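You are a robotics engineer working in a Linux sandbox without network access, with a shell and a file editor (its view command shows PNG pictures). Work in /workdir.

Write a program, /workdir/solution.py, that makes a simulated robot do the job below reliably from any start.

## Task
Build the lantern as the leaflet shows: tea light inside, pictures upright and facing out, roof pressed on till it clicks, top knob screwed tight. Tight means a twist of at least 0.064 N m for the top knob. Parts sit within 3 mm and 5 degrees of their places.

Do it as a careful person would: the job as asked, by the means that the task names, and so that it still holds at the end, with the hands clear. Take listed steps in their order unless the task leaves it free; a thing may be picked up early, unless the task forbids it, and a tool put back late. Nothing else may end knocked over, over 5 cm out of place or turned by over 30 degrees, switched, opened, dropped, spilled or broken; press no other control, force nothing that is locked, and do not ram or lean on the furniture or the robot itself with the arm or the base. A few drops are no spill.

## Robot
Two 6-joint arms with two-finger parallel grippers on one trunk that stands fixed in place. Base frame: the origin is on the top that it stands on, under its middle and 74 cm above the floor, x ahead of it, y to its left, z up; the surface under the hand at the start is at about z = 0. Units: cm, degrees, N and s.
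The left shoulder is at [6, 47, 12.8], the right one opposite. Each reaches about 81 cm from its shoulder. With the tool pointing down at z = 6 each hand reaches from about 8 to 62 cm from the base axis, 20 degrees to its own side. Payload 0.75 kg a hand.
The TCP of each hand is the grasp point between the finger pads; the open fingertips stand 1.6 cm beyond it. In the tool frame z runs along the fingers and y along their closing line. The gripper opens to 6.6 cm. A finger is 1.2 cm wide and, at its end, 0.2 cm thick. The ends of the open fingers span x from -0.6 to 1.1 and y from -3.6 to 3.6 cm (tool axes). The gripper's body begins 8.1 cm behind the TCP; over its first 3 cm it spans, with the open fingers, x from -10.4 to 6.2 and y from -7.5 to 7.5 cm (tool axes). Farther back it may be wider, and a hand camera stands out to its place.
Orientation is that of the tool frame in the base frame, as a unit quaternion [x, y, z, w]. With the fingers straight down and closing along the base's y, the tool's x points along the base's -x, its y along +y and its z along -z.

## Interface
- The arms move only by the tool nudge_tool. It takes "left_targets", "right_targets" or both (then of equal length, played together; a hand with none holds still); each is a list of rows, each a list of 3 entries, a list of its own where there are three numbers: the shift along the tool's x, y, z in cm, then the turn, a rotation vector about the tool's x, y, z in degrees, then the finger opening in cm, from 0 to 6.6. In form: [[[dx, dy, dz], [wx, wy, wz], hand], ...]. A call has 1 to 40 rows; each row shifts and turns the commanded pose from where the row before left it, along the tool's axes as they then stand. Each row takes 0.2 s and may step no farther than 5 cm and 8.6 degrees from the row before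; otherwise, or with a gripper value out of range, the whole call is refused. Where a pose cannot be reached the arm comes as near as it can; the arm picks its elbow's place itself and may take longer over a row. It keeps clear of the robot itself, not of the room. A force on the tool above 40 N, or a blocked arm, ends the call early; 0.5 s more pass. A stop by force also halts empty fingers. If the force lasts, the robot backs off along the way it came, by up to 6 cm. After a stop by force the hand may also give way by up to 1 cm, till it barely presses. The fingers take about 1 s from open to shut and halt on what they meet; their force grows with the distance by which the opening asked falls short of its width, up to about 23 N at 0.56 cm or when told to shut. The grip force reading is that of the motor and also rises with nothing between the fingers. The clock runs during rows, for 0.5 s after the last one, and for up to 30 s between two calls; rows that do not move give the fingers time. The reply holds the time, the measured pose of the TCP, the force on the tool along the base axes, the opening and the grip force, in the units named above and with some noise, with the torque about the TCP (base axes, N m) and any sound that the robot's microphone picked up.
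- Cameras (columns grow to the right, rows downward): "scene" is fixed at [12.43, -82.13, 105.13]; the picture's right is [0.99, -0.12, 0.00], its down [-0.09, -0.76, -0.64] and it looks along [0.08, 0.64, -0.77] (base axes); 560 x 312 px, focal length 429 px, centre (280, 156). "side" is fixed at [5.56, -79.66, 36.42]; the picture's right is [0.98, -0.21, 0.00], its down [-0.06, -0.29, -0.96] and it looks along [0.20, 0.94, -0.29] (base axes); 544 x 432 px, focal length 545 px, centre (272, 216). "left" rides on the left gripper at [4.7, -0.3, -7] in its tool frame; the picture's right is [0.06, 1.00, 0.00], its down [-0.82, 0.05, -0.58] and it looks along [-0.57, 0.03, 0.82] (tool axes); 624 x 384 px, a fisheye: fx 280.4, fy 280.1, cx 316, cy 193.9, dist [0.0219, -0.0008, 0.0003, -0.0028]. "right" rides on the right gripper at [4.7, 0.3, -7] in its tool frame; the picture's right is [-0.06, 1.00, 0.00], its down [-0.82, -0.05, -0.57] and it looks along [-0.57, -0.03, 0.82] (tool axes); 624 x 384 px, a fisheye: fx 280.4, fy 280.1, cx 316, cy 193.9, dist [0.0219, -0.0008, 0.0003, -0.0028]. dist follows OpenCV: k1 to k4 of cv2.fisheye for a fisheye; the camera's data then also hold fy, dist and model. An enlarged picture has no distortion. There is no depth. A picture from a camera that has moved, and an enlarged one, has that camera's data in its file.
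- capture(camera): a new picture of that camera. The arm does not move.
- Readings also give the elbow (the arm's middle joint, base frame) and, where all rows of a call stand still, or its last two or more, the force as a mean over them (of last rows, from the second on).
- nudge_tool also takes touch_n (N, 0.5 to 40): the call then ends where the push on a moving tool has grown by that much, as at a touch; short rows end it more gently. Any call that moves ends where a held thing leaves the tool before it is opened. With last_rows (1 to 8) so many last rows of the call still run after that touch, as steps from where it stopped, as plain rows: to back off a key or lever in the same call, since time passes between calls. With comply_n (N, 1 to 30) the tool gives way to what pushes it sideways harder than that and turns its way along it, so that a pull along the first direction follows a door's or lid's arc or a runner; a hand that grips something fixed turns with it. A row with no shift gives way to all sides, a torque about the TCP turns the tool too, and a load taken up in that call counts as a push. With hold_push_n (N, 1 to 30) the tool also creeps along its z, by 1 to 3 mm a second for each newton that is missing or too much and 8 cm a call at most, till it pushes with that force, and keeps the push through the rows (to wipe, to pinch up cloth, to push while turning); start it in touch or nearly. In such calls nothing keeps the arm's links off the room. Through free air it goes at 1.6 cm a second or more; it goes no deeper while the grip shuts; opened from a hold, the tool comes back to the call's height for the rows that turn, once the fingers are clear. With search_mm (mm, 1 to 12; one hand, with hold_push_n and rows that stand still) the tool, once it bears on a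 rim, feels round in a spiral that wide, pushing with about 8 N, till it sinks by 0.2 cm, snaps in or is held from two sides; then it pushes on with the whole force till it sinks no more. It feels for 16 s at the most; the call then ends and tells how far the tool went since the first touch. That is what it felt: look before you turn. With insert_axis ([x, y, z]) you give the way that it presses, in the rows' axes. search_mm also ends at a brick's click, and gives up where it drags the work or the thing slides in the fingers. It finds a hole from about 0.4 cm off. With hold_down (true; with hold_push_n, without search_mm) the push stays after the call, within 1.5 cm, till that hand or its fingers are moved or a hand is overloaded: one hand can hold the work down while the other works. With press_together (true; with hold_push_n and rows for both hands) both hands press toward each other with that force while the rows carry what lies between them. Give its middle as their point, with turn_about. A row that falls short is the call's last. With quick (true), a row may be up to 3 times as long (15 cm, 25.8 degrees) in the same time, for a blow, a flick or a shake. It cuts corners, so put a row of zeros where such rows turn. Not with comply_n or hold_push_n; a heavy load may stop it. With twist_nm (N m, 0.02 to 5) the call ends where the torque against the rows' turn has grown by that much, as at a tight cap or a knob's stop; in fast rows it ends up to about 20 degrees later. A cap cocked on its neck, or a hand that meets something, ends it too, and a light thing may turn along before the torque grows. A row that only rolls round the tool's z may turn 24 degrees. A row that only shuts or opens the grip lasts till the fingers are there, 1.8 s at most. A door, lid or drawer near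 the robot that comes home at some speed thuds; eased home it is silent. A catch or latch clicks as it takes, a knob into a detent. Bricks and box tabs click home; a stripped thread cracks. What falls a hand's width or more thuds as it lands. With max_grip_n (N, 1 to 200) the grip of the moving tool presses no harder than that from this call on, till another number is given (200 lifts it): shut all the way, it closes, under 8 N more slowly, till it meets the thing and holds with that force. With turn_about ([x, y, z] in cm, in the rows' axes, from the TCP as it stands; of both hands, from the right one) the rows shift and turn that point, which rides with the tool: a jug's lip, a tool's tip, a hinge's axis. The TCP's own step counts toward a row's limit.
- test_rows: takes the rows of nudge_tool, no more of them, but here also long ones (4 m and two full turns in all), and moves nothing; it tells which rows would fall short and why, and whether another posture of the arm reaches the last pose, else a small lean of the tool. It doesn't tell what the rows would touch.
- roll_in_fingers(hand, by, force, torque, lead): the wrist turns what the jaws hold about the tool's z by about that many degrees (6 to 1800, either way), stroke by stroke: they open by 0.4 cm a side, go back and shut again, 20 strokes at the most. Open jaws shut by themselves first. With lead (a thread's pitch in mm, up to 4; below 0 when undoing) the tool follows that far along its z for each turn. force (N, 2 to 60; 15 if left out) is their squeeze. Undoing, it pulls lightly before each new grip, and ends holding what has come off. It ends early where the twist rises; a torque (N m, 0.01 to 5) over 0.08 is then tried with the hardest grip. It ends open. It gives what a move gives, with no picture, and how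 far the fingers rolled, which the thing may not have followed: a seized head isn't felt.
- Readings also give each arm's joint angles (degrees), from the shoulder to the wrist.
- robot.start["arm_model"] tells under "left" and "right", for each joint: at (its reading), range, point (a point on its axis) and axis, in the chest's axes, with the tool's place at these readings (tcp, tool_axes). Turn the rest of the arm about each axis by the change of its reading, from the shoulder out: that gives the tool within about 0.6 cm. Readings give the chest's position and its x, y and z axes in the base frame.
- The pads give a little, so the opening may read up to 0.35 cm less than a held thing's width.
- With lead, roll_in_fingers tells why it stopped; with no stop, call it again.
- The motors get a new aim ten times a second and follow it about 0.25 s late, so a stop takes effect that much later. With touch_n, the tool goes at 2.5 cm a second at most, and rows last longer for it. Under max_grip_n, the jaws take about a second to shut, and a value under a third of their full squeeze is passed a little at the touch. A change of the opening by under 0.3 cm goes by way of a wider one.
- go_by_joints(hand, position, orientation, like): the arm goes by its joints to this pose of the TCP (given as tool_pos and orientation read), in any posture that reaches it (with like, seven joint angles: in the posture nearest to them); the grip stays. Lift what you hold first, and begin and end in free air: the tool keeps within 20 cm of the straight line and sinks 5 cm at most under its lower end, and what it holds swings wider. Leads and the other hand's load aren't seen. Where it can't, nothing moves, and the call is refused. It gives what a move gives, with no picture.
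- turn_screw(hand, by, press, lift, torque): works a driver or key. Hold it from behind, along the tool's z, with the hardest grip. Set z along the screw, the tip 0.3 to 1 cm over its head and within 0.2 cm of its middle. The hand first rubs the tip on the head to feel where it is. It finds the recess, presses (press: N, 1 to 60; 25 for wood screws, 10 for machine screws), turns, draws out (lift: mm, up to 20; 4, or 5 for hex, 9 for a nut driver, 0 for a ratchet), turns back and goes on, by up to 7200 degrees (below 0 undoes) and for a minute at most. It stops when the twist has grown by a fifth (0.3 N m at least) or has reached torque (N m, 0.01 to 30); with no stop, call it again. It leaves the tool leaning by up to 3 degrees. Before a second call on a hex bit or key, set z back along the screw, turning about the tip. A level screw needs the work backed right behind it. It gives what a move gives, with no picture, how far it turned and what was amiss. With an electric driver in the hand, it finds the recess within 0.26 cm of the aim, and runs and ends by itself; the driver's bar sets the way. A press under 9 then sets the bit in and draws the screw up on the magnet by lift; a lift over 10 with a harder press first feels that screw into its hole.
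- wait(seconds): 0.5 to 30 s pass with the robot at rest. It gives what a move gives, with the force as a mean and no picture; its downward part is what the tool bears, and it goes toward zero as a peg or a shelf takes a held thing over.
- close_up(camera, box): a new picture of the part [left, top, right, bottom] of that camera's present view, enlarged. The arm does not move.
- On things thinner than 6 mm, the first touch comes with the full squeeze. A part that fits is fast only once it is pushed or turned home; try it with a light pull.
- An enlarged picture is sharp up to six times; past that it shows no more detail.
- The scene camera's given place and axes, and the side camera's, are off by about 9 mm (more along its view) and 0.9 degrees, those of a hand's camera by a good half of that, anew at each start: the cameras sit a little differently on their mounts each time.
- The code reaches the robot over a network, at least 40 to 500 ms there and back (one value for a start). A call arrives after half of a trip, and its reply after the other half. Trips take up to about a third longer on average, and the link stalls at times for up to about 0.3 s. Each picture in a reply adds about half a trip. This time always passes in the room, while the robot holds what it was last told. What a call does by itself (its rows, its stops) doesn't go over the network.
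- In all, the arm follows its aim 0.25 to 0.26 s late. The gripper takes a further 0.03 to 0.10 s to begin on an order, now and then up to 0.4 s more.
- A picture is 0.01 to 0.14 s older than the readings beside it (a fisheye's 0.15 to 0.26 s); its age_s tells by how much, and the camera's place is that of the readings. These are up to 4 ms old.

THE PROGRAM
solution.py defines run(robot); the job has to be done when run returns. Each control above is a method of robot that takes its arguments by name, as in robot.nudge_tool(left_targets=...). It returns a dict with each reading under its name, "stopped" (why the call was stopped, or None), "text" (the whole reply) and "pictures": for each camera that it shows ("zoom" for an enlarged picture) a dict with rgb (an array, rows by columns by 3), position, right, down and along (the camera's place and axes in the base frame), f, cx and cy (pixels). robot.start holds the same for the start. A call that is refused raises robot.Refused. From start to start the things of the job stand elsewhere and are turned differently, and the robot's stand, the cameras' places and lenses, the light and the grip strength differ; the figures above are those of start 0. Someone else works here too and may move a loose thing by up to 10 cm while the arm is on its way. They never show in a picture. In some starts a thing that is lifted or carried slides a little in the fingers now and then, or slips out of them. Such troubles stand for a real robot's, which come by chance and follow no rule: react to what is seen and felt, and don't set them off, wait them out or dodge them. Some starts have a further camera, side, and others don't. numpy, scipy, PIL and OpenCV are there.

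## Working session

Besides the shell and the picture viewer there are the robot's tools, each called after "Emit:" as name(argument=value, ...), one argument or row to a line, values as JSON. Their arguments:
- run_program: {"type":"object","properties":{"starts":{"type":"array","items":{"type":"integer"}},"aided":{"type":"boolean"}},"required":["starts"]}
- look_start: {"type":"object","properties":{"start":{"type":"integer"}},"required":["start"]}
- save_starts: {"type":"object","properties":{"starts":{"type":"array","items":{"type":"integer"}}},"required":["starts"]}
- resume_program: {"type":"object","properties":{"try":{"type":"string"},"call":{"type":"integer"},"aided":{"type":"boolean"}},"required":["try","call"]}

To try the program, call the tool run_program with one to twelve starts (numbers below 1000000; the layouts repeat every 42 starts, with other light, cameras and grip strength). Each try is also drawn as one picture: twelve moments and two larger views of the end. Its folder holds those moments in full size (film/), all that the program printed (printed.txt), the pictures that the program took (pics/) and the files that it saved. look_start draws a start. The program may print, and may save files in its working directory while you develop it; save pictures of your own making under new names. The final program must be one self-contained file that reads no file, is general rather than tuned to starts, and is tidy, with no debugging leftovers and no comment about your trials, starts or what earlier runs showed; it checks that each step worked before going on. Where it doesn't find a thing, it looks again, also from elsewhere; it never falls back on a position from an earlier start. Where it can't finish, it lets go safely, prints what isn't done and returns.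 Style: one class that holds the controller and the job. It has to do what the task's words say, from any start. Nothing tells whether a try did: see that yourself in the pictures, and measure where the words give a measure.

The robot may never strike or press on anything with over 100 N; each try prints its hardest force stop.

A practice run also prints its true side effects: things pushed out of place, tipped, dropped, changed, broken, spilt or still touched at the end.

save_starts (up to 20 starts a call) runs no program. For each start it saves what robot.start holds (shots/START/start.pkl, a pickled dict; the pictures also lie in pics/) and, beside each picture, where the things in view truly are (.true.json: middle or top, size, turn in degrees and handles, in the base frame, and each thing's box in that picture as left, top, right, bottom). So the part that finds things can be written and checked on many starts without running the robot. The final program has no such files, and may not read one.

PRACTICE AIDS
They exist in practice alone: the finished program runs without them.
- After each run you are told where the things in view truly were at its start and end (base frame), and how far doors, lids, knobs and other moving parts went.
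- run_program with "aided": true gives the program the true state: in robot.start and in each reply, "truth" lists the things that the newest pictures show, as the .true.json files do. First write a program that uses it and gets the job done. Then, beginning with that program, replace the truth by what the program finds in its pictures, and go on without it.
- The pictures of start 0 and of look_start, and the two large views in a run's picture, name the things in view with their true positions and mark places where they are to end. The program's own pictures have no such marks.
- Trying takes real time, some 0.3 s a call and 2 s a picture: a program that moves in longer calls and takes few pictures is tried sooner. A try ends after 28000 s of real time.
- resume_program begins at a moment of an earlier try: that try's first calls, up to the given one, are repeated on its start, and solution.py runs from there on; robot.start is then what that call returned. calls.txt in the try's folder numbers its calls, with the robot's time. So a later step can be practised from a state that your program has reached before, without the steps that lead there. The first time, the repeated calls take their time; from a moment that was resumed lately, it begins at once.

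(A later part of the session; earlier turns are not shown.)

```bash
cd /workdir && wc -l src/*.py && cat src/b_core.py
```

```text
  440 src/a_head.py
  480 src/b_core.py
  481 src/c_job.py
  114 src/d_dev.py
    3 src/e_script.py
 1518 total


# ---------------------------------------------------------------- the controller and the job

JOINTS = [0, 1, 3, 4, 5, 6]
# Standard deviations: joint offsets, sag under load, play in the joints, camera mount.
PLAY = np.array([0.35, 0.5, 0.6, 0.7, 0.7, 0.6]) * DEG
ARM_DOUBT = np.r_[np.array([1.2, 1, 1, 2.5, 1.8, 2.5]) * DEG, [0.8 * DEG] * 6, PLAY, [0.45] * 3, [0.4 * DEG] * 3]
OPEN, SHUT = 6.6, 0.0
# The upward force that a freely sinking hand reads (N), and how a blocked one's grows (N per cm).
DRAG, STIFFNESS = 3.5, 10.0


def doubt(*values):
    """Standard deviations of a pose, given in cm and degrees."""
    return np.array(values) * [1, 1, 1, DEG, DEG, DEG]


SLIDE = doubt(0.4, 0.4, 0.4, 5, 5, 5)
PANEL_SEATS = [turn(z=yaw) @ shift(GROOVE, 0, FLOOR) for yaw in QUARTERS]
ROOF_SEAT, KNOB_SEAT, PITCH = 9.2, 13.7, 0.24
# The fingers widen more on one side: at this lean they pass midway between the posts (degrees).
FINGER_LEAN = 5
# The wrist turns the knob from this far before its middle position to this far past it (degrees).
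STROKE = 135
# Twists that count as tight (N m), in a single reading and in a mean: over what is asked, for their noise.
TIGHT_ONCE, TIGHT_MEAN = 0.17, 0.1
# Where the left hand looks from (x, y, z, yaw); the right one mirrors it.
LOOKOUTS = ((14, 14, 25, -20), (26, 16, 22, -95), (28, 26, 23, -145), (16, 28, 26, -15),
            (20, 26, 24, 175), (24, 34, 24, 50), (16, 14, 24, -130), (28, 14, 22, 10))


class LanternBuilder:
    def __init__(self, robot):
        self.robot = robot
        self.cov = np.zeros((0, 0))
        self.things, self.twists = [], []
        self.surveyed = self.clicked = self.tight = False
        self.screwer, self.setbacks = None, 0
        self.arms = [self.add_arm(name) for name in ("left", "right")]
        self.nest, self.frame = self.add("nest", NEST), self.add("frame", FRAME)
        self.racks = [self.add("rack", RACK) for _ in range(2)]
        self.panels = [self.add("panel", PANEL, width=0.3, mouth=POST_TOP - FLOOR) for _ in range(4)]
        self.light = self.add("tea light", LIGHT, width=3.7, mouth=0.7, pinch=[0.35, 1.05], spins=range(0, 360, 15))
        self.roof = self.add("roof", ROOF, width=2.96, mouth=0.6, pinch=[0.35, 3.0], spins=QUARTERS)
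        self.knob = self.add("top knob", KNOB, width=2.58, mouth=1.0, pinch=[0.1, 0.3], spins=range(0, 360, 15))
        self.leaflet = self.add("leaflet", LEAFLET)
        self.body = [Record(model=TRUNK, pose=np.eye(4))] + [
            Record(model=COLUMN, pose=shift(*arm.points[1, :2])) for arm in self.arms]
        self.read(robot.start)
        self.first_cov = self.cov.copy()
        for arm in self.arms:
            side = np.sign(arm.points[1, 1])
            arm.aim, arm.home = arm.read, self.posture(arm, shift(24, side * 38, 28) @ downward(-side * 25))

    # ------------------------------------------------------------ the filter

    def grow(self, deviations):
        size = len(self.cov)
        self.cov = np.pad(self.cov, (0, len(deviations)))
        self.cov[size:, size:] = np.diag(np.square(deviations))
        return slice(size, len(self.cov))

    def add_arm(self, name):
        start = self.robot.start
        data = start["arm_model"][name]
        chest = rigid(start["chest position"], Rotation.from_matrix(np.transpose(start["chest axes"])))
        axes = np.array(data["axis"])[JOINTS] @ chest[:3, :3].T
        tool = chest @ rigid(data["tcp"], Rotation.from_matrix(np.transpose(data["tool_axes"])))
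        view = make_view(start["pictures"][name], np.ones(3, np.float32))
        zero, mount = np.array(data["at"])[JOINTS] * DEG, inv(tool) @ view.pose
        return Record(name=name, zero=zero, angles=zero, limits=np.array(data["range"])[JOINTS].T * DEG,
                      points=apply(chest, np.array(data["point"])[JOINTS]), tool=tool,
                      axes=axes / norm(axes, axis=1, keepdims=True), errors=np.zeros((3, 6)),
                      mount=mount, first_mount=mount, gain=view.gain, index=self.grow(ARM_DOUBT),
                      sense=np.sign(axes[5] @ tool[:3, 2]), grip=OPEN, load=None)

    def add(self, name, part, **facts):
        thing = Record(name=name, model=part, pose=None, holder=None, seat=None, origin=np.eye(4),
                       index=self.grow(np.ones(6)), **facts)
        self.things.append(thing)
        return thing

    def reset(self):
        """Forgets all that the pictures have shown."""
        self.cov = self.first_cov.copy()
        for arm in self.arms:
            arm.errors, arm.mount = np.zeros((3, 6)), arm.first_mount
        for thing in self.things:
            thing.pose, thing.evidence = None, 0.0
        self.refresh()

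    def known(self, *without):
        return [t for t in self.things if t.pose is not None and not any(t is w for w in without)]

    def other(self, arm):
        return self.arms[arm is self.arms[0]]

    def slip(self, arm, angles):
        """What the true joint angles have beyond the read ones."""
        offset, sag, play = arm.errors
        return offset + sag * levers(arm, angles) + play

    def refresh(self):
        for arm in self.arms:
            arm.pose, arm.twists, _ = forward(arm, arm.angles + self.slip(arm, arm.angles))
            if arm.load:
                arm.load.pose = arm.pose @ arm.load.in_hand

    def read(self, reply):
        """Takes in a reply's readings; what is known of the play fades as the joints move."""
        for arm in self.arms:
            arm.read = rigid(reply[arm.name + "_tool_pos"], Rotation.from_quat(reply[arm.name + "_orientation"]))
            rough = np.array(reply[arm.name + "_joint angles"])[JOINTS] * DEG
            angles = inverse(arm, arm.read, rough)
            angles = rough if angles is None else angles
            kept = np.exp(-norm(angles - arm.angles) / (40 * DEG))
            play = slice(arm.index.start + 12, arm.index.start + 18)
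            arm.errors[2] *= kept
            self.cov[play] *= kept
            self.cov[:, play] *= kept
            self.cov[play, play] += np.diag((1 - kept ** 2) * PLAY ** 2)
            arm.angles, arm.opening = angles, reply[arm.name + "_opening"]
            arm.push = reply[arm.name + "_wrist_force"][2]
        self.listen(reply)
        self.refresh()

    def listen(self, reply):
        """Keeps track of the roof's catch, which snaps as it takes and pops as it lets go."""
        for sounds in re.findall("heard.*", reply["text"]):
            for sound in re.findall("snap|pop", sounds):
                self.clicked = sound == "snap"

    def adjust(self, step):
        for arm in self.arms:
            arm.errors += step[arm.index][:18].reshape(3, 6)
            arm.mount = arm.mount @ exp(step[arm.index][18:])
        for thing in self.known():
            if thing.holder:
                thing.in_hand = thing.in_hand @ exp(step[thing.index])
            else:
                thing.pose = thing.pose @ exp(step[thing.index])
        self.refresh()

    def put(self, thing, pose, deviations, base=None):
        """Sets a thing's pose anew, with its doubt counted from the base thing's pose if given."""
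        thing.pose = pose
        if thing.holder:
            thing.in_hand = inv(thing.holder.pose) @ pose
        link = np.zeros((6, len(self.cov))) if base is None else adjoint(inv(pose)) @ self.motion(base)
        shared = link @ self.cov
        self.cov[thing.index], self.cov[:, thing.index] = shared, shared.T
        self.cov[thing.index, thing.index] = shared @ link.T + np.diag(deviations ** 2)

    def loosen(self, thing, deviations):
        self.cov[thing.index, thing.index] += np.diag(deviations ** 2)

    def spin(self, thing, yaw):
        """Turns the axes of a symmetric thing about its upright."""
        back = adjoint(turn(z=-yaw))
        thing.pose = thing.pose @ turn(z=yaw)
        self.cov[thing.index] = back @ self.cov[thing.index]
        self.cov[:, thing.index] = self.cov[:, thing.index] @ back.T

    def arm_motion(self, arm, camera=False):
        """How the tool or its camera moves in the base frame with the filter's state."""
        slopes = np.zeros((6, len(self.cov)))
        slopes[:, arm.index] = np.c_[arm.twists, arm.twists * levers(arm, arm.angles), arm.twists,
                                     adjoint(arm.pose @ arm.mount) * camera]
        return slopes

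    def motion(self, thing):
        slopes = self.arm_motion(thing.holder) if thing.holder else np.zeros((6, len(self.cov)))
        if thing.index:
            slopes[:, thing.index] = adjoint(thing.pose)
        return slopes

    # ------------------------------------------------------------ looking

    def look(self, arm, points=None, margin=25):
        """A picture from a hand's camera: all of its view, or enlarged around the points."""
        if points is None:
            reply = self.robot.capture(camera=arm.name)
        else:
            arm.lens.pose = arm.pose @ arm.mount
            pixels = np.clip(project(arm.lens, points), 0, arm.lens.size)
            far = norm(points.mean(0) - arm.lens.pose[:3, 3])
            half = np.clip(max(np.ptp(pixels, axis=0).max() / 2 + margin, 2000 / far), 55, 170)
            middle = np.clip((pixels.min(0) + pixels.max(0)) / 2, half, arm.lens.size - half)
            frame = [int(v) for v in np.r_[middle - half, middle + half]]
            reply = self.robot.close_up(camera=arm.name, box=frame)
        self.listen(reply)
        view = make_view(reply["pictures"][arm.name if points is None else "zoom"], arm.gain)
        view.arm, view.pose, arm.gain = arm, arm.pose @ arm.mount, view.gain
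        if points is None:
            arm.lens = Record(focal=view.focal, centre=view.centre, fisheye=view.fisheye, size=view.size)
        return view

    def scenery(self, view, thing):
        """All that may hide the thing or lie behind it."""
        masks = [Record(model=MASKS[side], pose=arm.pose @ shift(y=side * arm.opening / 2))
                 for arm in self.arms for side in (1, -1)]
        masks.append(Record(model=HAND_MASK, pose=self.other(view.arm).pose))
        return self.known(thing) + self.body + masks

    def match(self, view, thing, least=0.5, wider=None, others=None):
        """Fits the thing to the view and updates the filter if enough of its edges are found.

        wider is a doubt that the thing is granted on top where it then fits much better.
        """
        arm = view.arm

        def relative():
            view.pose = arm.pose @ arm.mount
            return inv(view.pose) @ (thing.pose if thing.index else arm.pose)

        seen = relative()
        slopes = adjoint(inv(thing.pose)) @ (self.motion(thing) - self.arm_motion(arm, camera=True))
        grain = norm(seen[:3, 3]) / min(view.focal[0], 900)
        noise = np.diag(doubt(*[0.005 + 0.25 * grain] * 3, *[0.05 + 1.5 * grain] * 3) ** 2)
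        prior = slopes @ self.cov @ slopes.T + noise
        others = self.scenery(view, thing) if others is None else others
        twist, left, support = fit(view, thing.model, thing.pose, others, prior)
        if wider is not None and support < 0.8:
            second = fit(view, thing.model, thing.pose, others, prior + np.diag(wider ** 2))
            if second[2] > max(support + 0.15, 0.62):
                self.loosen(thing, wider)
                (twist, left, support), prior = second, prior + np.diag(wider ** 2)
        if support < least or twist @ np.linalg.solve(prior, twist) > 60:
            return False
        gain = self.cov @ slopes.T @ inv(prior)
        goal = seen @ exp((prior - noise) @ np.linalg.solve(prior, twist))
        for _ in range(3):
            self.adjust(gain @ log(inv(relative()) @ goal))
        relative()
        self.cov -= gain @ (prior - left) @ gain.T
        self.cov = (self.cov + self.cov.T) / 2
        return True

    def match_fingers(self, view):
        """Finds where the camera sits from the outline of its own fingers."""
        arm = view.arm
        part = model(*[((FINGER + [0, arm.opening / 2, 0]) * [1, side, 1], BLACK) for side in (1, -1)])
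        ends = part.points[:, 2] > -2
        part.points, part.runs, part.front, part.back = (
            values[ends] for values in (part.points, part.runs, part.front, part.back))
        return self.match(view, Record(name="fingers", model=part, pose=arm.pose, holder=arm, index=None), 0.6, others=[])

    def in_sight(self, view, thing, points):
        """Which of a thing's points nothing else hides in the view."""
        sights = points - view.pose[:3, 3]
        far = norm(sights, axis=1)
        return cast(self.scenery(view, thing), view.pose[:3, 3], sights / far[:, None])[0] > far

    def discover(self, view, thing, least):
        """Spots a thing that stands on the bench and confirms it by its edges."""
        for score, pose in spot([view], thing.model):
            shown = self.in_sight(view, thing, apply(pose, thing.model.probes[0][1] * [1, 1, 0])).mean()
            if min(score, shown - 0.15) >= least and norm((pose - view.pose)[:3, 3]) < 55:
                self.put(thing, pose, doubt(1.5, 1.5, 0.02, 0.1, 0.1, 7 if len(thing.model.yaws) > 1 else 0.1))
                if self.match(view, thing, 0.6):
                    return True
                thing.pose = None
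        return False

    def read_picture(self, view, panel):
        """Looks closely at the panel's near face, if it shows, for more than smooth shading.

        The evidence adds up over the views, and the model is turned so that the picture faces +x.
        """
        eye = apply(inv(panel.pose), view.pose[:3, 3]) - [0, 0, 5]
        if abs(eye[0]) < 0.15 * norm(eye) or self.in_sight(view, panel, apply(panel.pose, FACE)).mean() < 0.7:
            return
        view = self.look(view.arm, apply(panel.pose, PANEL.corners))
        found = self.match(view, panel, 0.6)
        points = apply(panel.pose, FACE)
        shades = lookup(view.tones[..., 0], project(view, points), np.nan)
        clear = self.in_sight(view, panel, points) & np.isfinite(shades)
        if found and clear.mean() > 0.65:
            _, y, z = FACE[clear].T
            smooth = np.c_[np.ones_like(y), y, z, y * z, z * z]
            detail = shades[clear] - smooth @ np.linalg.lstsq(smooth, shades[clear], rcond=None)[0]
            panel.contrast = np.percentile(abs(detail), 85)
            panel.evidence += np.sign(eye[0]) * np.clip((panel.contrast - 0.08) / 0.04, -1, 1)
            if panel.evidence < 0:
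                panel.evidence *= -1
                self.spin(panel, 180)

    def take_stock(self, arm):
        """Looks from where the hand is: refines what is known and searches for the rest."""
        view = self.look(arm)
        if not arm.load:
            self.match_fingers(view)
        for thing in [self.frame, self.nest] + self.racks:
            if thing.pose is not None:
                self.match(view, thing, 0.55)
        if self.frame.pose is None and self.discover(view, self.frame, 0.3):
            self.put(self.nest, self.frame.pose, doubt(0.06, 0.06, 0.01, 0.05, 0.05, 0.5), self.frame)
            self.match(view, self.nest)
        for rack, panels in zip(self.racks, (self.panels[:2], self.panels[2:])):
            if rack.pose is None and self.discover(view, rack, 0.4):
                for panel, place in zip(panels, (-5, 5)):
                    self.put(panel, rack.pose @ shift(0, place, 0.4), doubt(0.05, 0.5, 0.03, 0.2, 1, 0.3), rack)
        for panel in self.panels:
            if panel.pose is not None and panel.seat is None and self.match(view, panel, 0.55):
                if not self.surveyed and panel.evidence < 1.8:
                    self.read_picture(view, panel)
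        for thing, least in ((self.roof, 0.45), (self.knob, 0.55), (self.light, 0.6)):
            if thing.pose is None:
                self.discover(view, thing, least)
        return view

    # ------------------------------------------------------------ moving

    def posture(self, arm, pose, seed=None):
        """Read joint angles that truly put the tool at the pose, or None if out of range."""
        if seed is None:
            wrist = apply(pose, np.array([0, 0, -20.0])) - arm.points[1]
            ahead = arm.points[4] - arm.points[1]
            swing = np.angle(complex(*wrist[:2]) / complex(*ahead[:2])) * arm.axes[0, 2]
            if norm(wrist) > 60.2:
                return None
            seed = np.r_[arm.zero[0] + swing, np.array([10, 80, 0, 80, 0]) * DEG]
            facing = inv(forward(arm, seed)[0]) @ pose
            seed[5] = arm.sense * np.arctan2(facing[1, 0] - facing[0, 1], facing[0, 0] + facing[1, 1])
        angles = inverse(arm, pose, seed)
        if angles is None:
            return None
        angles = angles - self.slip(arm, angles - self.slip(arm, angles))
        angles[5] = (angles[5] + np.pi) % (2 * np.pi) - np.pi
        return angles

    def strain(self, arm, angles):
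        """A posture's cost: nought when at ease, growing toward the limits, infinite beyond."""
        if angles is None:
            return np.inf
        low, high = arm.limits / DEG
        low[2:5], high[3] = (26, -100, 12), 100
        room = np.minimum(angles / DEG - low, high - angles / DEG) - 4
        if room.min() < 0:
            return np.inf
        return (np.maximum(0, 1 - room / [10, 10, 25, 40, 15, 15]) ** 2) @ [1, 1, 4, 1, 1, 1]

    def balls(self, arm, angles, opening):
        """Spheres that cover the hand and the forearm in a posture."""
        pose, _, joints = forward(arm, angles + self.slip(arm, angles))
        finger = FINGER_BALLS + [0, opening / 2, 0, 0]
        balls = np.r_[finger, finger * [1, -1, 1, 1], HAND_BALLS]
        forearm = np.linspace(joints[4], joints[2], 6)[1:]
        return pose, np.r_[np.c_[apply(pose, balls[:, :3]), balls[:, 3]], np.c_[forearm, [4.5] * 5]]

    def gap(self, balls, *without):
        """Least distance from the spheres to the things and the robot's fixed parts."""
        things = [thing for thing in self.known(*without) if not thing.holder]
        return min((distance(thing, balls[:, :3]) - balls[:, 3]).min() for thing in things + self.body)

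    @staticmethod
    def apart(balls, others):
        return (norm(balls[:, None, :3] - others[:, :3], axis=2) - balls[:, 3:] - others[:, 3]).min()

    def send(self, arm, aims, stride=2.5, rest=1):
        """Leads the arm's aim through read poses in straight pieces."""
        rows, ends, aim = [], [], arm.aim
        for goal in aims:
            step = log(inv(aim) @ goal)
            for left in range(int(max(norm(step[:3]) / stride, norm(step[3:]) / (7 * DEG))) + 1, 0, -1):
                step = log(inv(aim) @ goal) / left
                aim = aim @ exp(step)
                rows.append([step[:3].tolist(), (step[3:] / DEG).tolist(), arm.grip])
                ends.append(aim)
        rows += [[[0, 0, 0], [0, 0, 0], arm.grip]] * rest
        ends += [aim] * rest
        for first in range(0, len(rows), 40):
            reply = self.robot.nudge_tool(**{arm.name + "_targets": rows[first:first + 40]})
            self.read(reply)
            arm.aim = ends[:first + 40][-1]
            halted = reply["stopped"] or "out of reach" in reply["text"] or norm((arm.aim - arm.read)[:3, 3]) > 3.5
            if halted:
                arm.aim = arm.read
            if arm.load and arm.grip == SHUT and not self.holds(arm, arm.load):
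                lost = self.drop(arm)
                self.forget(lost)
                raise RuntimeError(f"the {lost.name} left the fingers")
            if halted:
                raise RuntimeError(f"the {arm.name} arm was stopped")
        return reply

    @staticmethod
    def holds(arm, thing):
        return max(thing.width - 0.6, 0.11) < arm.opening < thing.width + 0.3

    def drop(self, arm):
        thing = arm.load
        arm.load = thing.holder = None
        return thing

    def forget(self, thing):
        """Gives up what was known of a thing's place; a panel is expected where it was taken."""
        if thing.model is PANEL:
            self.put(thing, thing.origin, doubt(0.3, 0.7, 0.1, 1, 2, 1))
        else:
            thing.origin, thing.pose, thing.seat = thing.pose, None, None

    def move(self, arm, pose):
        """Goes straight to a pose nearby, allowing for how far the arm now trails its aim."""
        angles = self.posture(arm, pose, arm.angles)
        if angles is None:
            raise RuntimeError(f"the {arm.name} arm can't reach")
        return self.send(arm, [forward(arm, angles)[0] @ inv(arm.read) @ arm.aim])

    def route(self, arm, angles):
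        """The lowest arc through the joints to a posture that keeps clear, and its clearance."""
        partner = self.other(arm)
        partner = self.balls(partner, partner.angles, partner.opening)[1]
        shares = np.linspace(0, 1, int(np.abs(angles - arm.angles).max() / (5 * DEG)) + 6)[:, None]
        best = None
        for lift in (0, 5, 10, 16, 24, 34):
            arc = np.sin(np.pi * shares) ** 0.7 * lift * DEG * [0, -1, 0, 0, 0.6, 0]
            path = np.clip(arm.angles + shares * (angles - arm.angles) + arc, *(arm.limits + [[0.03], [-0.03]]))
            gaps = []
            for step in path:
                pose, balls = self.balls(arm, step, arm.opening)
                if arm.load:
                    corners = apply(pose @ arm.load.in_hand, arm.load.model.corners)
                    balls = np.r_[np.c_[corners, np.zeros(len(corners))], balls]
                gaps.append(min(self.gap(balls), self.apart(balls, partner) - 1, (balls[:, 2] - balls[:, 3]).min()))
            spare = (gaps - np.minimum(3, np.interp(shares[:, 0], (0, 0.3, 0.7, 1), (gaps[0], 3, 3, gaps[-1])))).min()
            if best is None or spare > best[1] + 0.2:
                best = path[1:], spare
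            if spare > -0.4:
                break
        return best

    def travel(self, arm, angles):
        """Goes to a posture through free air; the other arm makes way if it has to."""
        if angles is None:
            raise RuntimeError(f"the {arm.name} arm can't reach")
        path, spare = self.route(arm, angles)
        partner = self.other(arm)
        if spare < -0.4 and not partner.load and angles is not arm.home:
            self.park(partner)
            path, spare = self.route(arm, angles)
        self.send(arm, [shift(z=0.3) @ forward(arm, step)[0] for step in path], stride=3.5, rest=2)

    def park(self, arm):
        if np.abs(arm.angles - arm.home).max() > 8 * DEG:
            self.travel(arm, arm.home)

    def set_grip(self, arm, opening):
        arm.grip = opening
        self.send(arm, [], rest=3)

    @staticmethod
    def offset(arm, anchor, target):
        """Twist from the target to the anchor, a pose that rides with the tool."""
        return log(inv(target) @ arm.pose @ anchor)

    def steer(self, arm, anchor, target, rise, gain=0.6):
        """One step up or down that also brings the anchor nearer to the target's upright."""
        offset = self.offset(arm, anchor, target)
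        aim = offset * (1 - gain)
        aim[2] = offset[2] + rise
        self.move(arm, target @ exp(aim) @ inv(anchor))

    def lower(self, arm, anchor, target, goal, step, force=12):
        """Steers the anchor down to a height over the target; False if that force is met before."""
        missing, height = 0.0, self.offset(arm, anchor, target)[2]
        while height > goal + 0.05:
            fall = np.clip(0.6 * (height - goal), 0.2, step)
            self.steer(arm, anchor, target, -fall, 0.6 if missing < 0.15 else 0.2)
            before, height = height, self.offset(arm, anchor, target)[2]
            missing = 0 if before - height > 0.6 * fall else missing + fall - before + height
            if missing > 0.25 and arm.push > force:
                return False
        return True

    def ease(self, arm):
        """Takes the push off the hand without lifting it."""
        if arm.push > DRAG + 1:
            self.send(arm, [shift(z=(arm.push - DRAG) / STIFFNESS) @ arm.aim])
```

```bash
cd /workdir && cat src/c_job.py
```

```text
    # ------------------------------------------------------------ planning

    def effort(self, arm, poses, opening, *touched):
        """Cost of taking the hand through the poses: strained postures and want of clearance."""
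        cost, angles = 0.0, None
        for pose in poses:
            angles = self.posture(arm, pose, angles)
            cost += self.strain(arm, angles)
            if cost == np.inf:
                break
            cost += 5 * max(0, 0.8 - self.gap(self.balls(arm, angles, opening)[1], *touched)) ** 2
        return cost

    def vantage(self, arm, target, poses, facing=None):
        """A posture from which the arm sees the target, clear of the other hand at its poses.

        facing is a direction from which, or from behind which, the view should be slanting.
        """
        worker = self.other(arm)
        busy = [self.balls(worker, self.posture(worker, pose), 3)[1] for pose in poses]
        everywhere = np.concatenate(busy)
        choices = []
        for yaw, far, pitch, lean in product(range(0, 360, 15), (22, 25, 29, 34, 40), (18, 28, 40), (10, 25, 40)):
            sight = (turn(z=yaw) @ turn(y=pitch))[:3, 0]
            slant = 0 if facing is None else abs(turn(z=yaw)[:3, 0] @ facing) - 0.72
            choices.append((far / 6 + abs(pitch - 28) / 25 + abs(55 - lean - pitch) / 40 + 12 * slant ** 2,
                            shift(*(target - far * sight)) @ downward(yaw, lean) @ shift(*-arm.mount[:3, 3])))
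        best = np.inf, None
        for cost, pose in sorted(choices, key=lambda choice: choice[0]):
            if cost > best[0]:
                break
            eye = apply(pose, arm.mount[:3, 3])
            sights = np.c_[np.linspace(eye, target, 8)[:-2], np.linspace(1, 2.5, 6)]
            hand = np.c_[apply(pose, HAND_BALLS[:, :3]), HAND_BALLS[:, 3]]
            if self.apart(hand, everywhere) < 3 or self.apart(sights, busy[0]) < 0 or self.gap(sights[:4]) < 0:
                continue
            angles = self.posture(arm, pose)
            cost += self.strain(arm, angles)
            if cost < best[0]:
                balls = self.balls(arm, angles, OPEN)[1]
                if min(self.gap(balls), self.apart(balls, everywhere)) > 3:
                    best = cost, angles
        return best[1]

    def panel_plan(self):
        """(panel, arm, grip, seat) for the panel to be set next, out of the easiest sharing of all."""
        panels = [panel for panel in self.panels if panel.seat is None]
        seats = [seat for seat in PANEL_SEATS if not any(panel.seat is seat for panel in self.panels)]
        table = {}
        for arm, side, lean in product(self.arms, (-90, 90), (0, 8, 16, 24, 32)):
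            grip = shift(0, -np.sign(side) * 1.0, PANEL_HEIGHT - 1.5) @ downward(side, lean) @ shift(*-PINCH)
            takes = [self.effort(arm, [shift(z=z) @ panel.pose @ grip for z in (4, 0)], 2, *self.panels)
                     for panel in panels]
            gives = [self.effort(arm, [self.frame.pose @ shift(z=9.5) @ seat @ grip], 0.3) for seat in seats]
            for (i, take), (j, give) in product(enumerate(takes), enumerate(gives)):
                cost = 0.4 * take + give + (lean / 20) ** 2 + 1
                if (i, j) not in table or cost < table[i, j][0]:
                    table[i, j] = min(cost, 1e3), arm, grip
        order = min(permutations(range(len(seats))), key=lambda o: sum(table[pair][0] for pair in enumerate(o)))
        i, j = min(enumerate(order), key=lambda pair: table[pair][0])
        return panels[i], *table[i, j][1:], seats[j]

    def loose_plan(self, thing, places, hover, touched, leans):
        """The easiest way to bring a thing from the bench to one of the places."""
        best = Record(cost=np.inf)
        for arm, lean in product(self.arms, leans):
            grip = self.top_grip(thing, lean)
            give, place = min((self.effort(arm, [shift(z=z) @ place @ grip for z in (hover, 0)], thing.width,
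                                           thing, *touched) + (lean / 18) ** 2, i) for i, place in enumerate(places))
            if give < best.cost:
                take, yaw = self.easiest_take(arm, thing, thing.pose, grip)
                if take + give < best.cost:
                    best = Record(cost=take + give, arm=arm, grip=grip, yaw=yaw, place=place)
        return best

    @staticmethod
    def top_grip(thing, lean):
        along, height = thing.pinch
        return shift(z=height + abs(lean) / 100) @ downward(0, lean) @ shift(-along, 0, -PINCH[2])

    def easiest_take(self, arm, thing, pose, grip):
        """(cost, yaw) of the best turn of the grip about a thing that stands at the pose."""
        return min((self.effort(arm, [shift(z=z) @ pose @ turn(z=yaw) @ grip for z in (6, 0)],
                                thing.width + 2.2, thing), yaw) for yaw in thing.spins)

    def free_spot(self, thing):
        """The clear place on the bench where both hands get at the thing most easily."""
        def cost(place):
            room = self.gap(np.array([[*place[:2, 3], 1, thing.model.radius]]), thing)
            if room < 2:
                return np.inf
            takes = [self.easiest_take(arm, thing, place, self.top_grip(thing, 0))[0] for arm in self.arms]
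            return sum(takes) - 0.2 * min(room, 6) + 0.01 * norm((place - thing.pose)[:2, 3])

        return min((shift(*point) for point in box(range(8, 38, 3), range(-9, 10, 3), [0])), key=cost)

    @staticmethod
    def hover(thing, seat):
        """Height over its seat at which a carried thing clears the lantern."""
        return max(thing.mouth, POST_TOP - seat[2, 3]) + 2.5

    def lantern(self):
        return [self.nest, self.frame] + [thing for thing in self.things if thing.seat is not None]

    # ------------------------------------------------------------ finding

    def lookouts(self):
        return [(arm, shift(x, side * y, z) @ downward(side * yaw, -5))
                for x, y, z, yaw in LOOKOUTS for arm, side in zip(self.arms, (1, -1))]

    def look_out(self, arm, pose):
        angles = self.posture(arm, pose)
        arm.grip = OPEN
        self.travel(arm, angles)
        return self.take_stock(arm)

    def survey(self):
        """Looks over the bench from both hands till the frame, the racks and the pictures are made out."""
        self.reset()
        lookouts = self.lookouts()[0:8:2] + self.lookouts()[1:8:2]
        shots = [(self.look_out(arm, pose), arm.angles)
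                 for arm, pose in lookouts[self.setbacks:] + lookouts[:self.setbacks]]
        for view, angles in shots:
            view.pose = forward(view.arm, angles + self.slip(view.arm, angles))[0] @ view.arm.mount
        for _, place in spot([view for view, _ in shots], LEAFLET)[:1]:
            self.put(self.leaflet, place, doubt(1, 1, 0.02, 0.1, 0.1, 2))
        for thing in [self.frame] + self.racks:
            self.find(thing)
        for slant, panel in product((0, 25, -25), self.panels):
            if panel.evidence < 0.8:
                poses = [panel.pose @ turn(z=side + slant) @ shift(-12, 0, 22) @ downward(0, 5) for side in (0, 180)]
                self.look_out(*min(product(self.arms, poses), key=lambda way: self.effort(way[0], way[1:], OPEN)))
        if min(panel.evidence for panel in self.panels) < 0.8:
            raise RuntimeError("the panels' pictures can't be made out")
        self.surveyed = True

    def find(self, thing):
        """Searches for a thing, first from the places that face where it was last."""
        def remoteness(lookout):
            return norm((lookout[1] @ shift(-14, 0, 23) - thing.origin)[:2, 3])

        for arm, pose in sorted(self.lookouts(), key=remoteness):
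            if thing.pose is None:
                self.look_out(arm, pose)
        if thing.pose is None:
            raise RuntimeError(f"the {thing.name} can't be found")

    # ------------------------------------------------------------ handling

    def grasp(self, arm, thing, grip):
        """Takes the thing with the tool at grip (in the thing's axes), looking on the way down."""
        arm.grip = min(thing.width + 2.2, OPEN)
        self.park(self.other(arm))
        self.travel(arm, self.posture(arm, shift(z=6) @ thing.pose @ grip))
        for height in (3.5, 1.5, 0):
            thing.origin = thing.pose
            view = self.look(arm, apply(thing.pose, thing.model.corners))
            for rack in self.racks:
                self.match(view, rack)
            self.loosen(thing, doubt(0.1, 0.1, 0, 0, 0, 0.5))
            if not self.match(view, thing, 0.45, doubt(1, 1, 0, 0, 0, 8)):
                self.forget(thing)
                raise RuntimeError(f"the {thing.name} is not where it was")
            self.lower(arm, inv(grip), thing.pose, height, 2)
        self.set_grip(arm, SHUT)
        if not self.holds(arm, thing):
            self.set_grip(arm, thing.width + 2.2)
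            self.forget(thing)
            raise RuntimeError(f"the fingers missed the {thing.name}")
        arm.load, thing.holder, thing.origin = thing, arm, thing.pose
        held = inv(arm.pose) @ thing.pose
        self.put(thing, arm.pose @ shift(y=-held[1, 3]) @ held, doubt(0.1, 0.1, 0.1, 1.5, 1.5, 1.5))
        self.lift(arm, 11 if self.over_lantern(arm) else 5)

    def over_lantern(self, arm):
        return self.frame.pose is not None and norm((arm.pose - self.frame.pose)[:2, 3]) < 7

    def lift(self, arm, height):
        start = arm.pose
        upright = shift(*start[:3, 3])
        for rise in (1.0, height - 1.0):
            self.steer(arm, inv(start) @ upright, upright, rise)

    def release(self, arm, room):
        """Opens the fingers by so much and leaves the thing where it was held."""
        self.ease(arm)
        pose, thing = arm.load.pose, self.drop(arm)
        self.put(thing, pose, doubt(0.15, 0.15, 0.2, 1.5, 1.5, 1.5), self.frame)
        self.set_grip(arm, thing.width + room)

    def set_down(self, arm, place):
        """Stands the held thing at a place on the bench or in a rack."""
        thing = arm.load
        self.travel(arm, self.posture(arm, shift(z=4) @ place @ inv(thing.in_hand)))
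        view = self.look(arm, apply(thing.pose, thing.model.corners), 80)
        for rack in self.racks:
            self.match(view, rack)
        self.match(view, thing, 0.35, SLIDE)
        self.lower(arm, thing.in_hand, place, 2.2, 1)
        self.lower(arm, thing.in_hand, place, -1, 0.3, 8)
        self.release(arm, 2)
        self.put(thing, place, doubt(0.5, 0.5, 0.02, 0.1, 0.1, 3))
        self.lift(arm, 6)

    def fetch(self, thing, seats, leans):
        """Takes a loose thing in a hand that reaches one of its seats, by way of the other if need be."""
        def plan():
            return self.loose_plan(thing, [self.frame.pose @ seat for seat in seats],
                                   self.hover(thing, seats[0]), self.lantern(), leans)

        def take(way):
            self.spin(thing, way.yaw)
            self.grasp(way.arm, thing, way.grip)

        self.find(thing)
        direct = plan()
        if direct.cost > 2.6:
            place = self.free_spot(thing)
            places = [place @ turn(z=yaw) for yaw in range(0, 360, 30)]
            relay = self.loose_plan(thing, places, 4, [], (0, 10, -10, 20, -20, 30, -30))
            if relay.cost + 1 < direct.cost:
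                take(relay)
                self.set_down(relay.arm, places[relay.place])
                direct = plan()
        if direct.cost == np.inf:
            raise RuntimeError(f"the {thing.name} is out of reach")
        take(direct)
        thing.goal = seats[direct.place]

    def watch(self, arm, thing):
        """Measures the thing and the lantern from both hands; False if neither finds the thing."""
        self.loosen(thing, doubt(0.02, 0.02, 0.02, 0.2, 0.2, 0.2))
        self.loosen(self.frame, doubt(0.01, 0.01, 0, 0, 0, 0.05))
        lantern = apply(self.frame.pose, FRAME.corners)
        seen = framed = False
        for camera, part in ((arm, np.zeros((1, 3))), (self.other(arm), thing.model.corners)):
            view = self.look(camera, np.r_[lantern, apply(thing.pose, part)], 10)
            self.match(view, self.nest)
            framed |= self.match(view, self.frame, wider=doubt(0.2, 0.2, 0.1, 1, 1, 2))
            if thing is self.knob:
                framed |= self.match(view, self.roof)
            seen |= self.match(view, thing, 0.35, SLIDE)
        if not framed:
            raise RuntimeError("the frame can't be seen in its place")
        return seen

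    def carry(self, thing, rolls=(0,)):
        """Brings the held thing over its seat and the other hand's camera to where it sees both."""
        arm, watcher = thing.holder, self.other(thing.holder)
        target = self.frame.pose @ thing.goal
        poses = [target @ shift(z=z) @ inv(thing.in_hand) @ turn(z=roll)
                 for roll in rolls for z in (self.hover(thing, thing.goal), thing.mouth, 0)]
        self.travel(arm, self.posture(arm, poses[0]))
        watcher.grip = OPEN
        self.travel(watcher, self.vantage(watcher, apply(target, np.array([0, 0, thing.mouth])), poses,
                                          target[:3, 0] if thing.model is PANEL else None))
        self.watch(arm, thing)
        return arm

    def line_up(self, arm, seat):
        """Holds the thing just over the mouth of its seat, until a new look agrees."""
        thing = arm.load
        for _ in range(4):
            self.lower(arm, thing.in_hand, self.frame.pose @ seat, thing.mouth + 0.9, 2)
            self.watch(arm, thing)
            offset = self.offset(arm, thing.in_hand, self.frame.pose @ seat)
            if norm(offset[:2]) < 0.35 and norm(offset[3:]) < 2.5 * DEG:
                return
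            self.steer(arm, thing.in_hand, self.frame.pose @ seat, thing.mouth + 1.5 - offset[2], 0.9)

    def enter(self, arm, depth, force):
        """Lets the held thing down till it is so deep in its seat or clicks, lifting it where it catches."""
        thing, self.clicked = arm.load, False
        for attempt in range(12):
            trial = thing.goal @ turn(z=137 * attempt) @ shift(0.03 * attempt ** 0.5) @ turn(z=-137 * attempt)
            self.line_up(arm, trial)
            if self.lower(arm, thing.in_hand, self.frame.pose @ trial, thing.mouth - depth, 0.3, force):
                return
            if thing is self.roof and self.clicked:
                return
            self.steer(arm, thing.in_hand, self.frame.pose @ trial, 1.6, 0)
        self.set_down(arm, thing.origin)
        raise RuntimeError(f"the {thing.name} does not go in")

    def leave(self, arm, room, rise):
        """Lets go of the thing in its seat, draws the hand up and checks that the thing has stayed."""
        thing = arm.load

        def height():
            return (inv(self.frame.pose @ thing.goal) @ thing.pose)[2, 3]

        if height() > 0.6:
            raise RuntimeError(f"the {thing.name} sticks above its seat")
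        self.release(arm, room)
        self.lift(arm, rise)
        if not (self.watch(arm, thing) and height() < 0.45 or self.watch(arm, thing)):
            self.forget(thing)
            raise RuntimeError(f"the {thing.name} has not stayed in its seat")
        if height() > 0.45:
            raise RuntimeError(f"the {thing.name} sits too high")
        thing.seat = thing.goal
        self.put(thing, self.frame.pose @ thing.seat, doubt(0.06, 0.06, 0.04, 0.3, 0.3, 0.3), self.frame)

    def roll(self, arm, angle, sink=0.0):
        """Turns the wrist about the fingers, or about what they hold."""
        pivot = shift(*arm.load.in_hand[:2, 3]) if arm.load else np.eye(4)
        aim = shift(z=-sink) @ arm.aim @ pivot
        return self.send(arm, [aim @ turn(z=share * angle) @ inv(pivot) for share in (0.5, 1)])

    def screw(self, arm, angle):
        """Turns the knob on by the angle and notes the twist against it.

        The hand sinks with the thread, since a pull on the knob would undo the roof's catch.
        """
        reply = self.roll(arm, angle, PITCH * angle / 360)
        self.twists.append(-arm.read[:3, 2] @ reply[arm.name + "_wrist_torque"])

    def catch_thread(self, arm):
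        """Turns the held knob on the stud, centred and lightly pressed; True once it has sunk into the thread."""
        knob = self.knob
        self.line_up(arm, knob.goal)
        seat = self.roof.pose @ inv(self.roof.seat) @ knob.goal
        self.lower(arm, knob.in_hand, seat, 0.9, 0.25, 8)
        for yaw in range(30, 2 * STROKE + 1, 30):
            self.screw(arm, 30)
            loose = self.thread_left() > 0.85
            if loose or arm.push < DRAG:
                self.steer(arm, knob.in_hand, seat @ turn(z=-yaw), -0.15 * (arm.push < 10), 0.5 * loose)
        if self.watch(arm, knob) and self.thread_left() < 0.88:
            return True
        self.roll(arm, -2 * STROKE, -0.3)
        self.steer(arm, knob.in_hand, seat, 1.6, 0)
        return False

    def stroke(self, arm):
        """Turns the knob as far as the wrist goes, or till the twist shows it to be tight."""
        self.set_grip(arm, SHUT)
        brisk = 30 if self.thread_left() > 0.45 else 8
        while self.clicked and not self.tight and self.holds(arm, self.knob):
            room = STROKE - arm.sense * arm.angles[5] / DEG
            if room < 3:
                break
            self.screw(arm, min(room, 1.5 if self.recent_twists()[-3:].max() > 0.055 else brisk))
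            twists = self.recent_twists()
            self.tight = self.thread_left() < 0.6 and (twists[-1] > TIGHT_ONCE or twists.mean() > TIGHT_MEAN)
        self.set_grip(arm, 4)

    def recent_twists(self):
        """What the last twists have had beyond the wrist's own friction."""
        return np.array(self.twists[-10:]) - np.median(self.twists)

    def thread_left(self):
        return (inv(self.roof.pose) @ self.knob.pose)[2, 3] - (KNOB_SEAT - ROOF_SEAT)

    def over_roof(self, arm, along, spacing):
        """(anchor, target) that put the fingers upright on the roof's middle, at the nearest yaw in that spacing."""
        facing = inv(self.roof.pose) @ arm.pose
        yaw = spacing * round(np.arctan2(-facing[0, 1], facing[1, 1]) / DEG / spacing)
        return shift(along, 0, PINCH[2]) @ inv(downward(yaw)), self.roof.pose

    def press_roof(self, arm):
        """Presses the roof home again, with the fingertips on both sides of its boss."""
        anchor, target = self.over_roof(arm, PINCH[0], 90)
        self.steer(arm, anchor, target, 1.2, 1)
        self.watch(arm, self.knob)
        self.lower(arm, anchor, target, 3.1, 1)
        for _ in range(12):
            if not self.clicked:
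                self.send(arm, [shift(z=-0.25) @ arm.aim])
        self.lift(arm, 5)

    def back_off(self):
        """Draws both hands straight up, clear of whatever they were at."""
        for arm in self.arms:
            if not arm.load and arm.grip == SHUT:
                self.set_grip(arm, min(arm.opening + 1.4, OPEN))
            ceiling = 21 if self.over_lantern(arm) else 14
            if arm.pose[2, 3] < ceiling - 2:
                self.lift(arm, min(ceiling - arm.pose[2, 3], 10))
            if not arm.load:
                self.take_stock(arm)

    # ------------------------------------------------------------ the job

    def set_light(self):
        if not self.light.holder:
            self.fetch(self.light, [shift(z=FLOOR) @ turn(z=yaw) for yaw in QUARTERS], [FINGER_LEAN])
        arm = self.carry(self.light)
        self.enter(arm, 0.4, 8)
        self.lower(arm, self.light.in_hand, self.frame.pose @ self.light.goal, 0, 0.3, 7)
        self.leave(arm, 2, 11)

    def set_panel(self):
        panel = next((panel for panel in self.panels if panel.holder), None)
        if panel is None:
            panel, arm, grip, panel.goal = self.panel_plan()
            self.grasp(arm, panel, grip)
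        arm = self.carry(panel)
        self.enter(arm, 0.6, 10)
        self.watch(arm, panel)
        self.lower(arm, panel.in_hand, self.frame.pose @ panel.goal, 0.1, 0.8, 13)
        self.leave(arm, 1.4, 5)

    def set_roof(self):
        if not self.roof.holder:
            self.fetch(self.roof, [shift(z=ROOF_SEAT) @ turn(z=yaw) for yaw in QUARTERS], (0, -10, 10, -20, 20))
        arm = self.carry(self.roof)
        self.enter(arm, 3, 20)
        self.leave(arm, 1.6, 6)

    def set_knob(self):
        """Stands the knob on the roof's stud and gives it its first turn."""
        knob = self.knob
        if not knob.holder:
            self.fetch(knob, [shift(z=KNOB_SEAT) @ turn(z=yaw) for yaw in QUARTERS], [0])
        angles = self.posture(knob.holder, self.frame.pose @ knob.goal @ inv(knob.in_hand))
        if angles is not None:
            knob.goal = knob.goal @ turn(z=knob.holder.sense * angles[5] / DEG + STROKE)
        arm = self.screwer = self.carry(knob, range(0, 2 * STROKE + 1, 45))
        if not any(self.catch_thread(arm) for _ in range(3)):
            raise RuntimeError("the top knob does not catch the thread")
        pose = knob.pose
        self.put(self.drop(arm), pose, doubt(0.1, 0.1, 0.15, 1, 1, 0.1), self.roof)
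        knob.seat = knob.goal
        self.set_grip(arm, 4)

    def tighten(self):
        """Screws the knob down stroke by stroke, centring the open fingers on it in between."""
        arm, knob = self.screwer, self.knob
        for _ in range(20):
            if not self.clicked:
                self.press_roof(arm)
            if self.tight and self.clicked:
                self.lift(arm, 6)
                return
            for share in (0.5, 1):
                self.roll(arm, share * (-STROKE - arm.sense * arm.angles[5] / DEG), -0.4)
                self.loosen(knob, doubt(0, 0, 0.1, 0, 0, 0))
                if not self.watch(arm, knob):
                    self.forget(knob)
                    raise RuntimeError("the top knob has come off")
            anchor, target = self.over_roof(arm, 0, 1)
            while self.offset(arm, anchor, target)[2] < 5.7:
                self.steer(arm, anchor, target, 0.5)
            self.lower(arm, anchor, target, 5.2, 0.6)
            self.stroke(arm)
        raise RuntimeError("the top knob does not tighten")

    def steps_left(self):
        return [(name, step) for name, step, done in (
            ("survey", self.survey, self.surveyed),
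            ("tea light", self.set_light, self.light.seat is not None),
            *[("panel", self.set_panel, panel.seat is not None) for panel in self.panels],
            ("roof", self.set_roof, self.roof.seat is not None),
            ("top knob", self.set_knob, self.knob.seat is not None),
            ("tightening", self.tighten, self.tight and self.clicked)) if not done]

    def attempt(self, step, *arguments):
        try:
            step(*arguments)
        except (RuntimeError, self.robot.Refused) as trouble:
            print("Setback:", trouble)
            return False
        return True

    def build(self):
        while self.steps_left() and self.setbacks < 8:
            if not self.attempt(self.steps_left()[0][1]):
                self.setbacks += 1
                self.attempt(self.back_off)
        for arm in self.arms:
            if arm.load:
                self.attempt(self.set_down, arm, arm.load.origin)
            self.attempt(self.park, arm)
        left = [name for name, _ in self.steps_left()]
        print("Not done: " + ", ".join(left) if left else "The lantern is built.")


def run(robot):
    LanternBuilder(robot).build()
```

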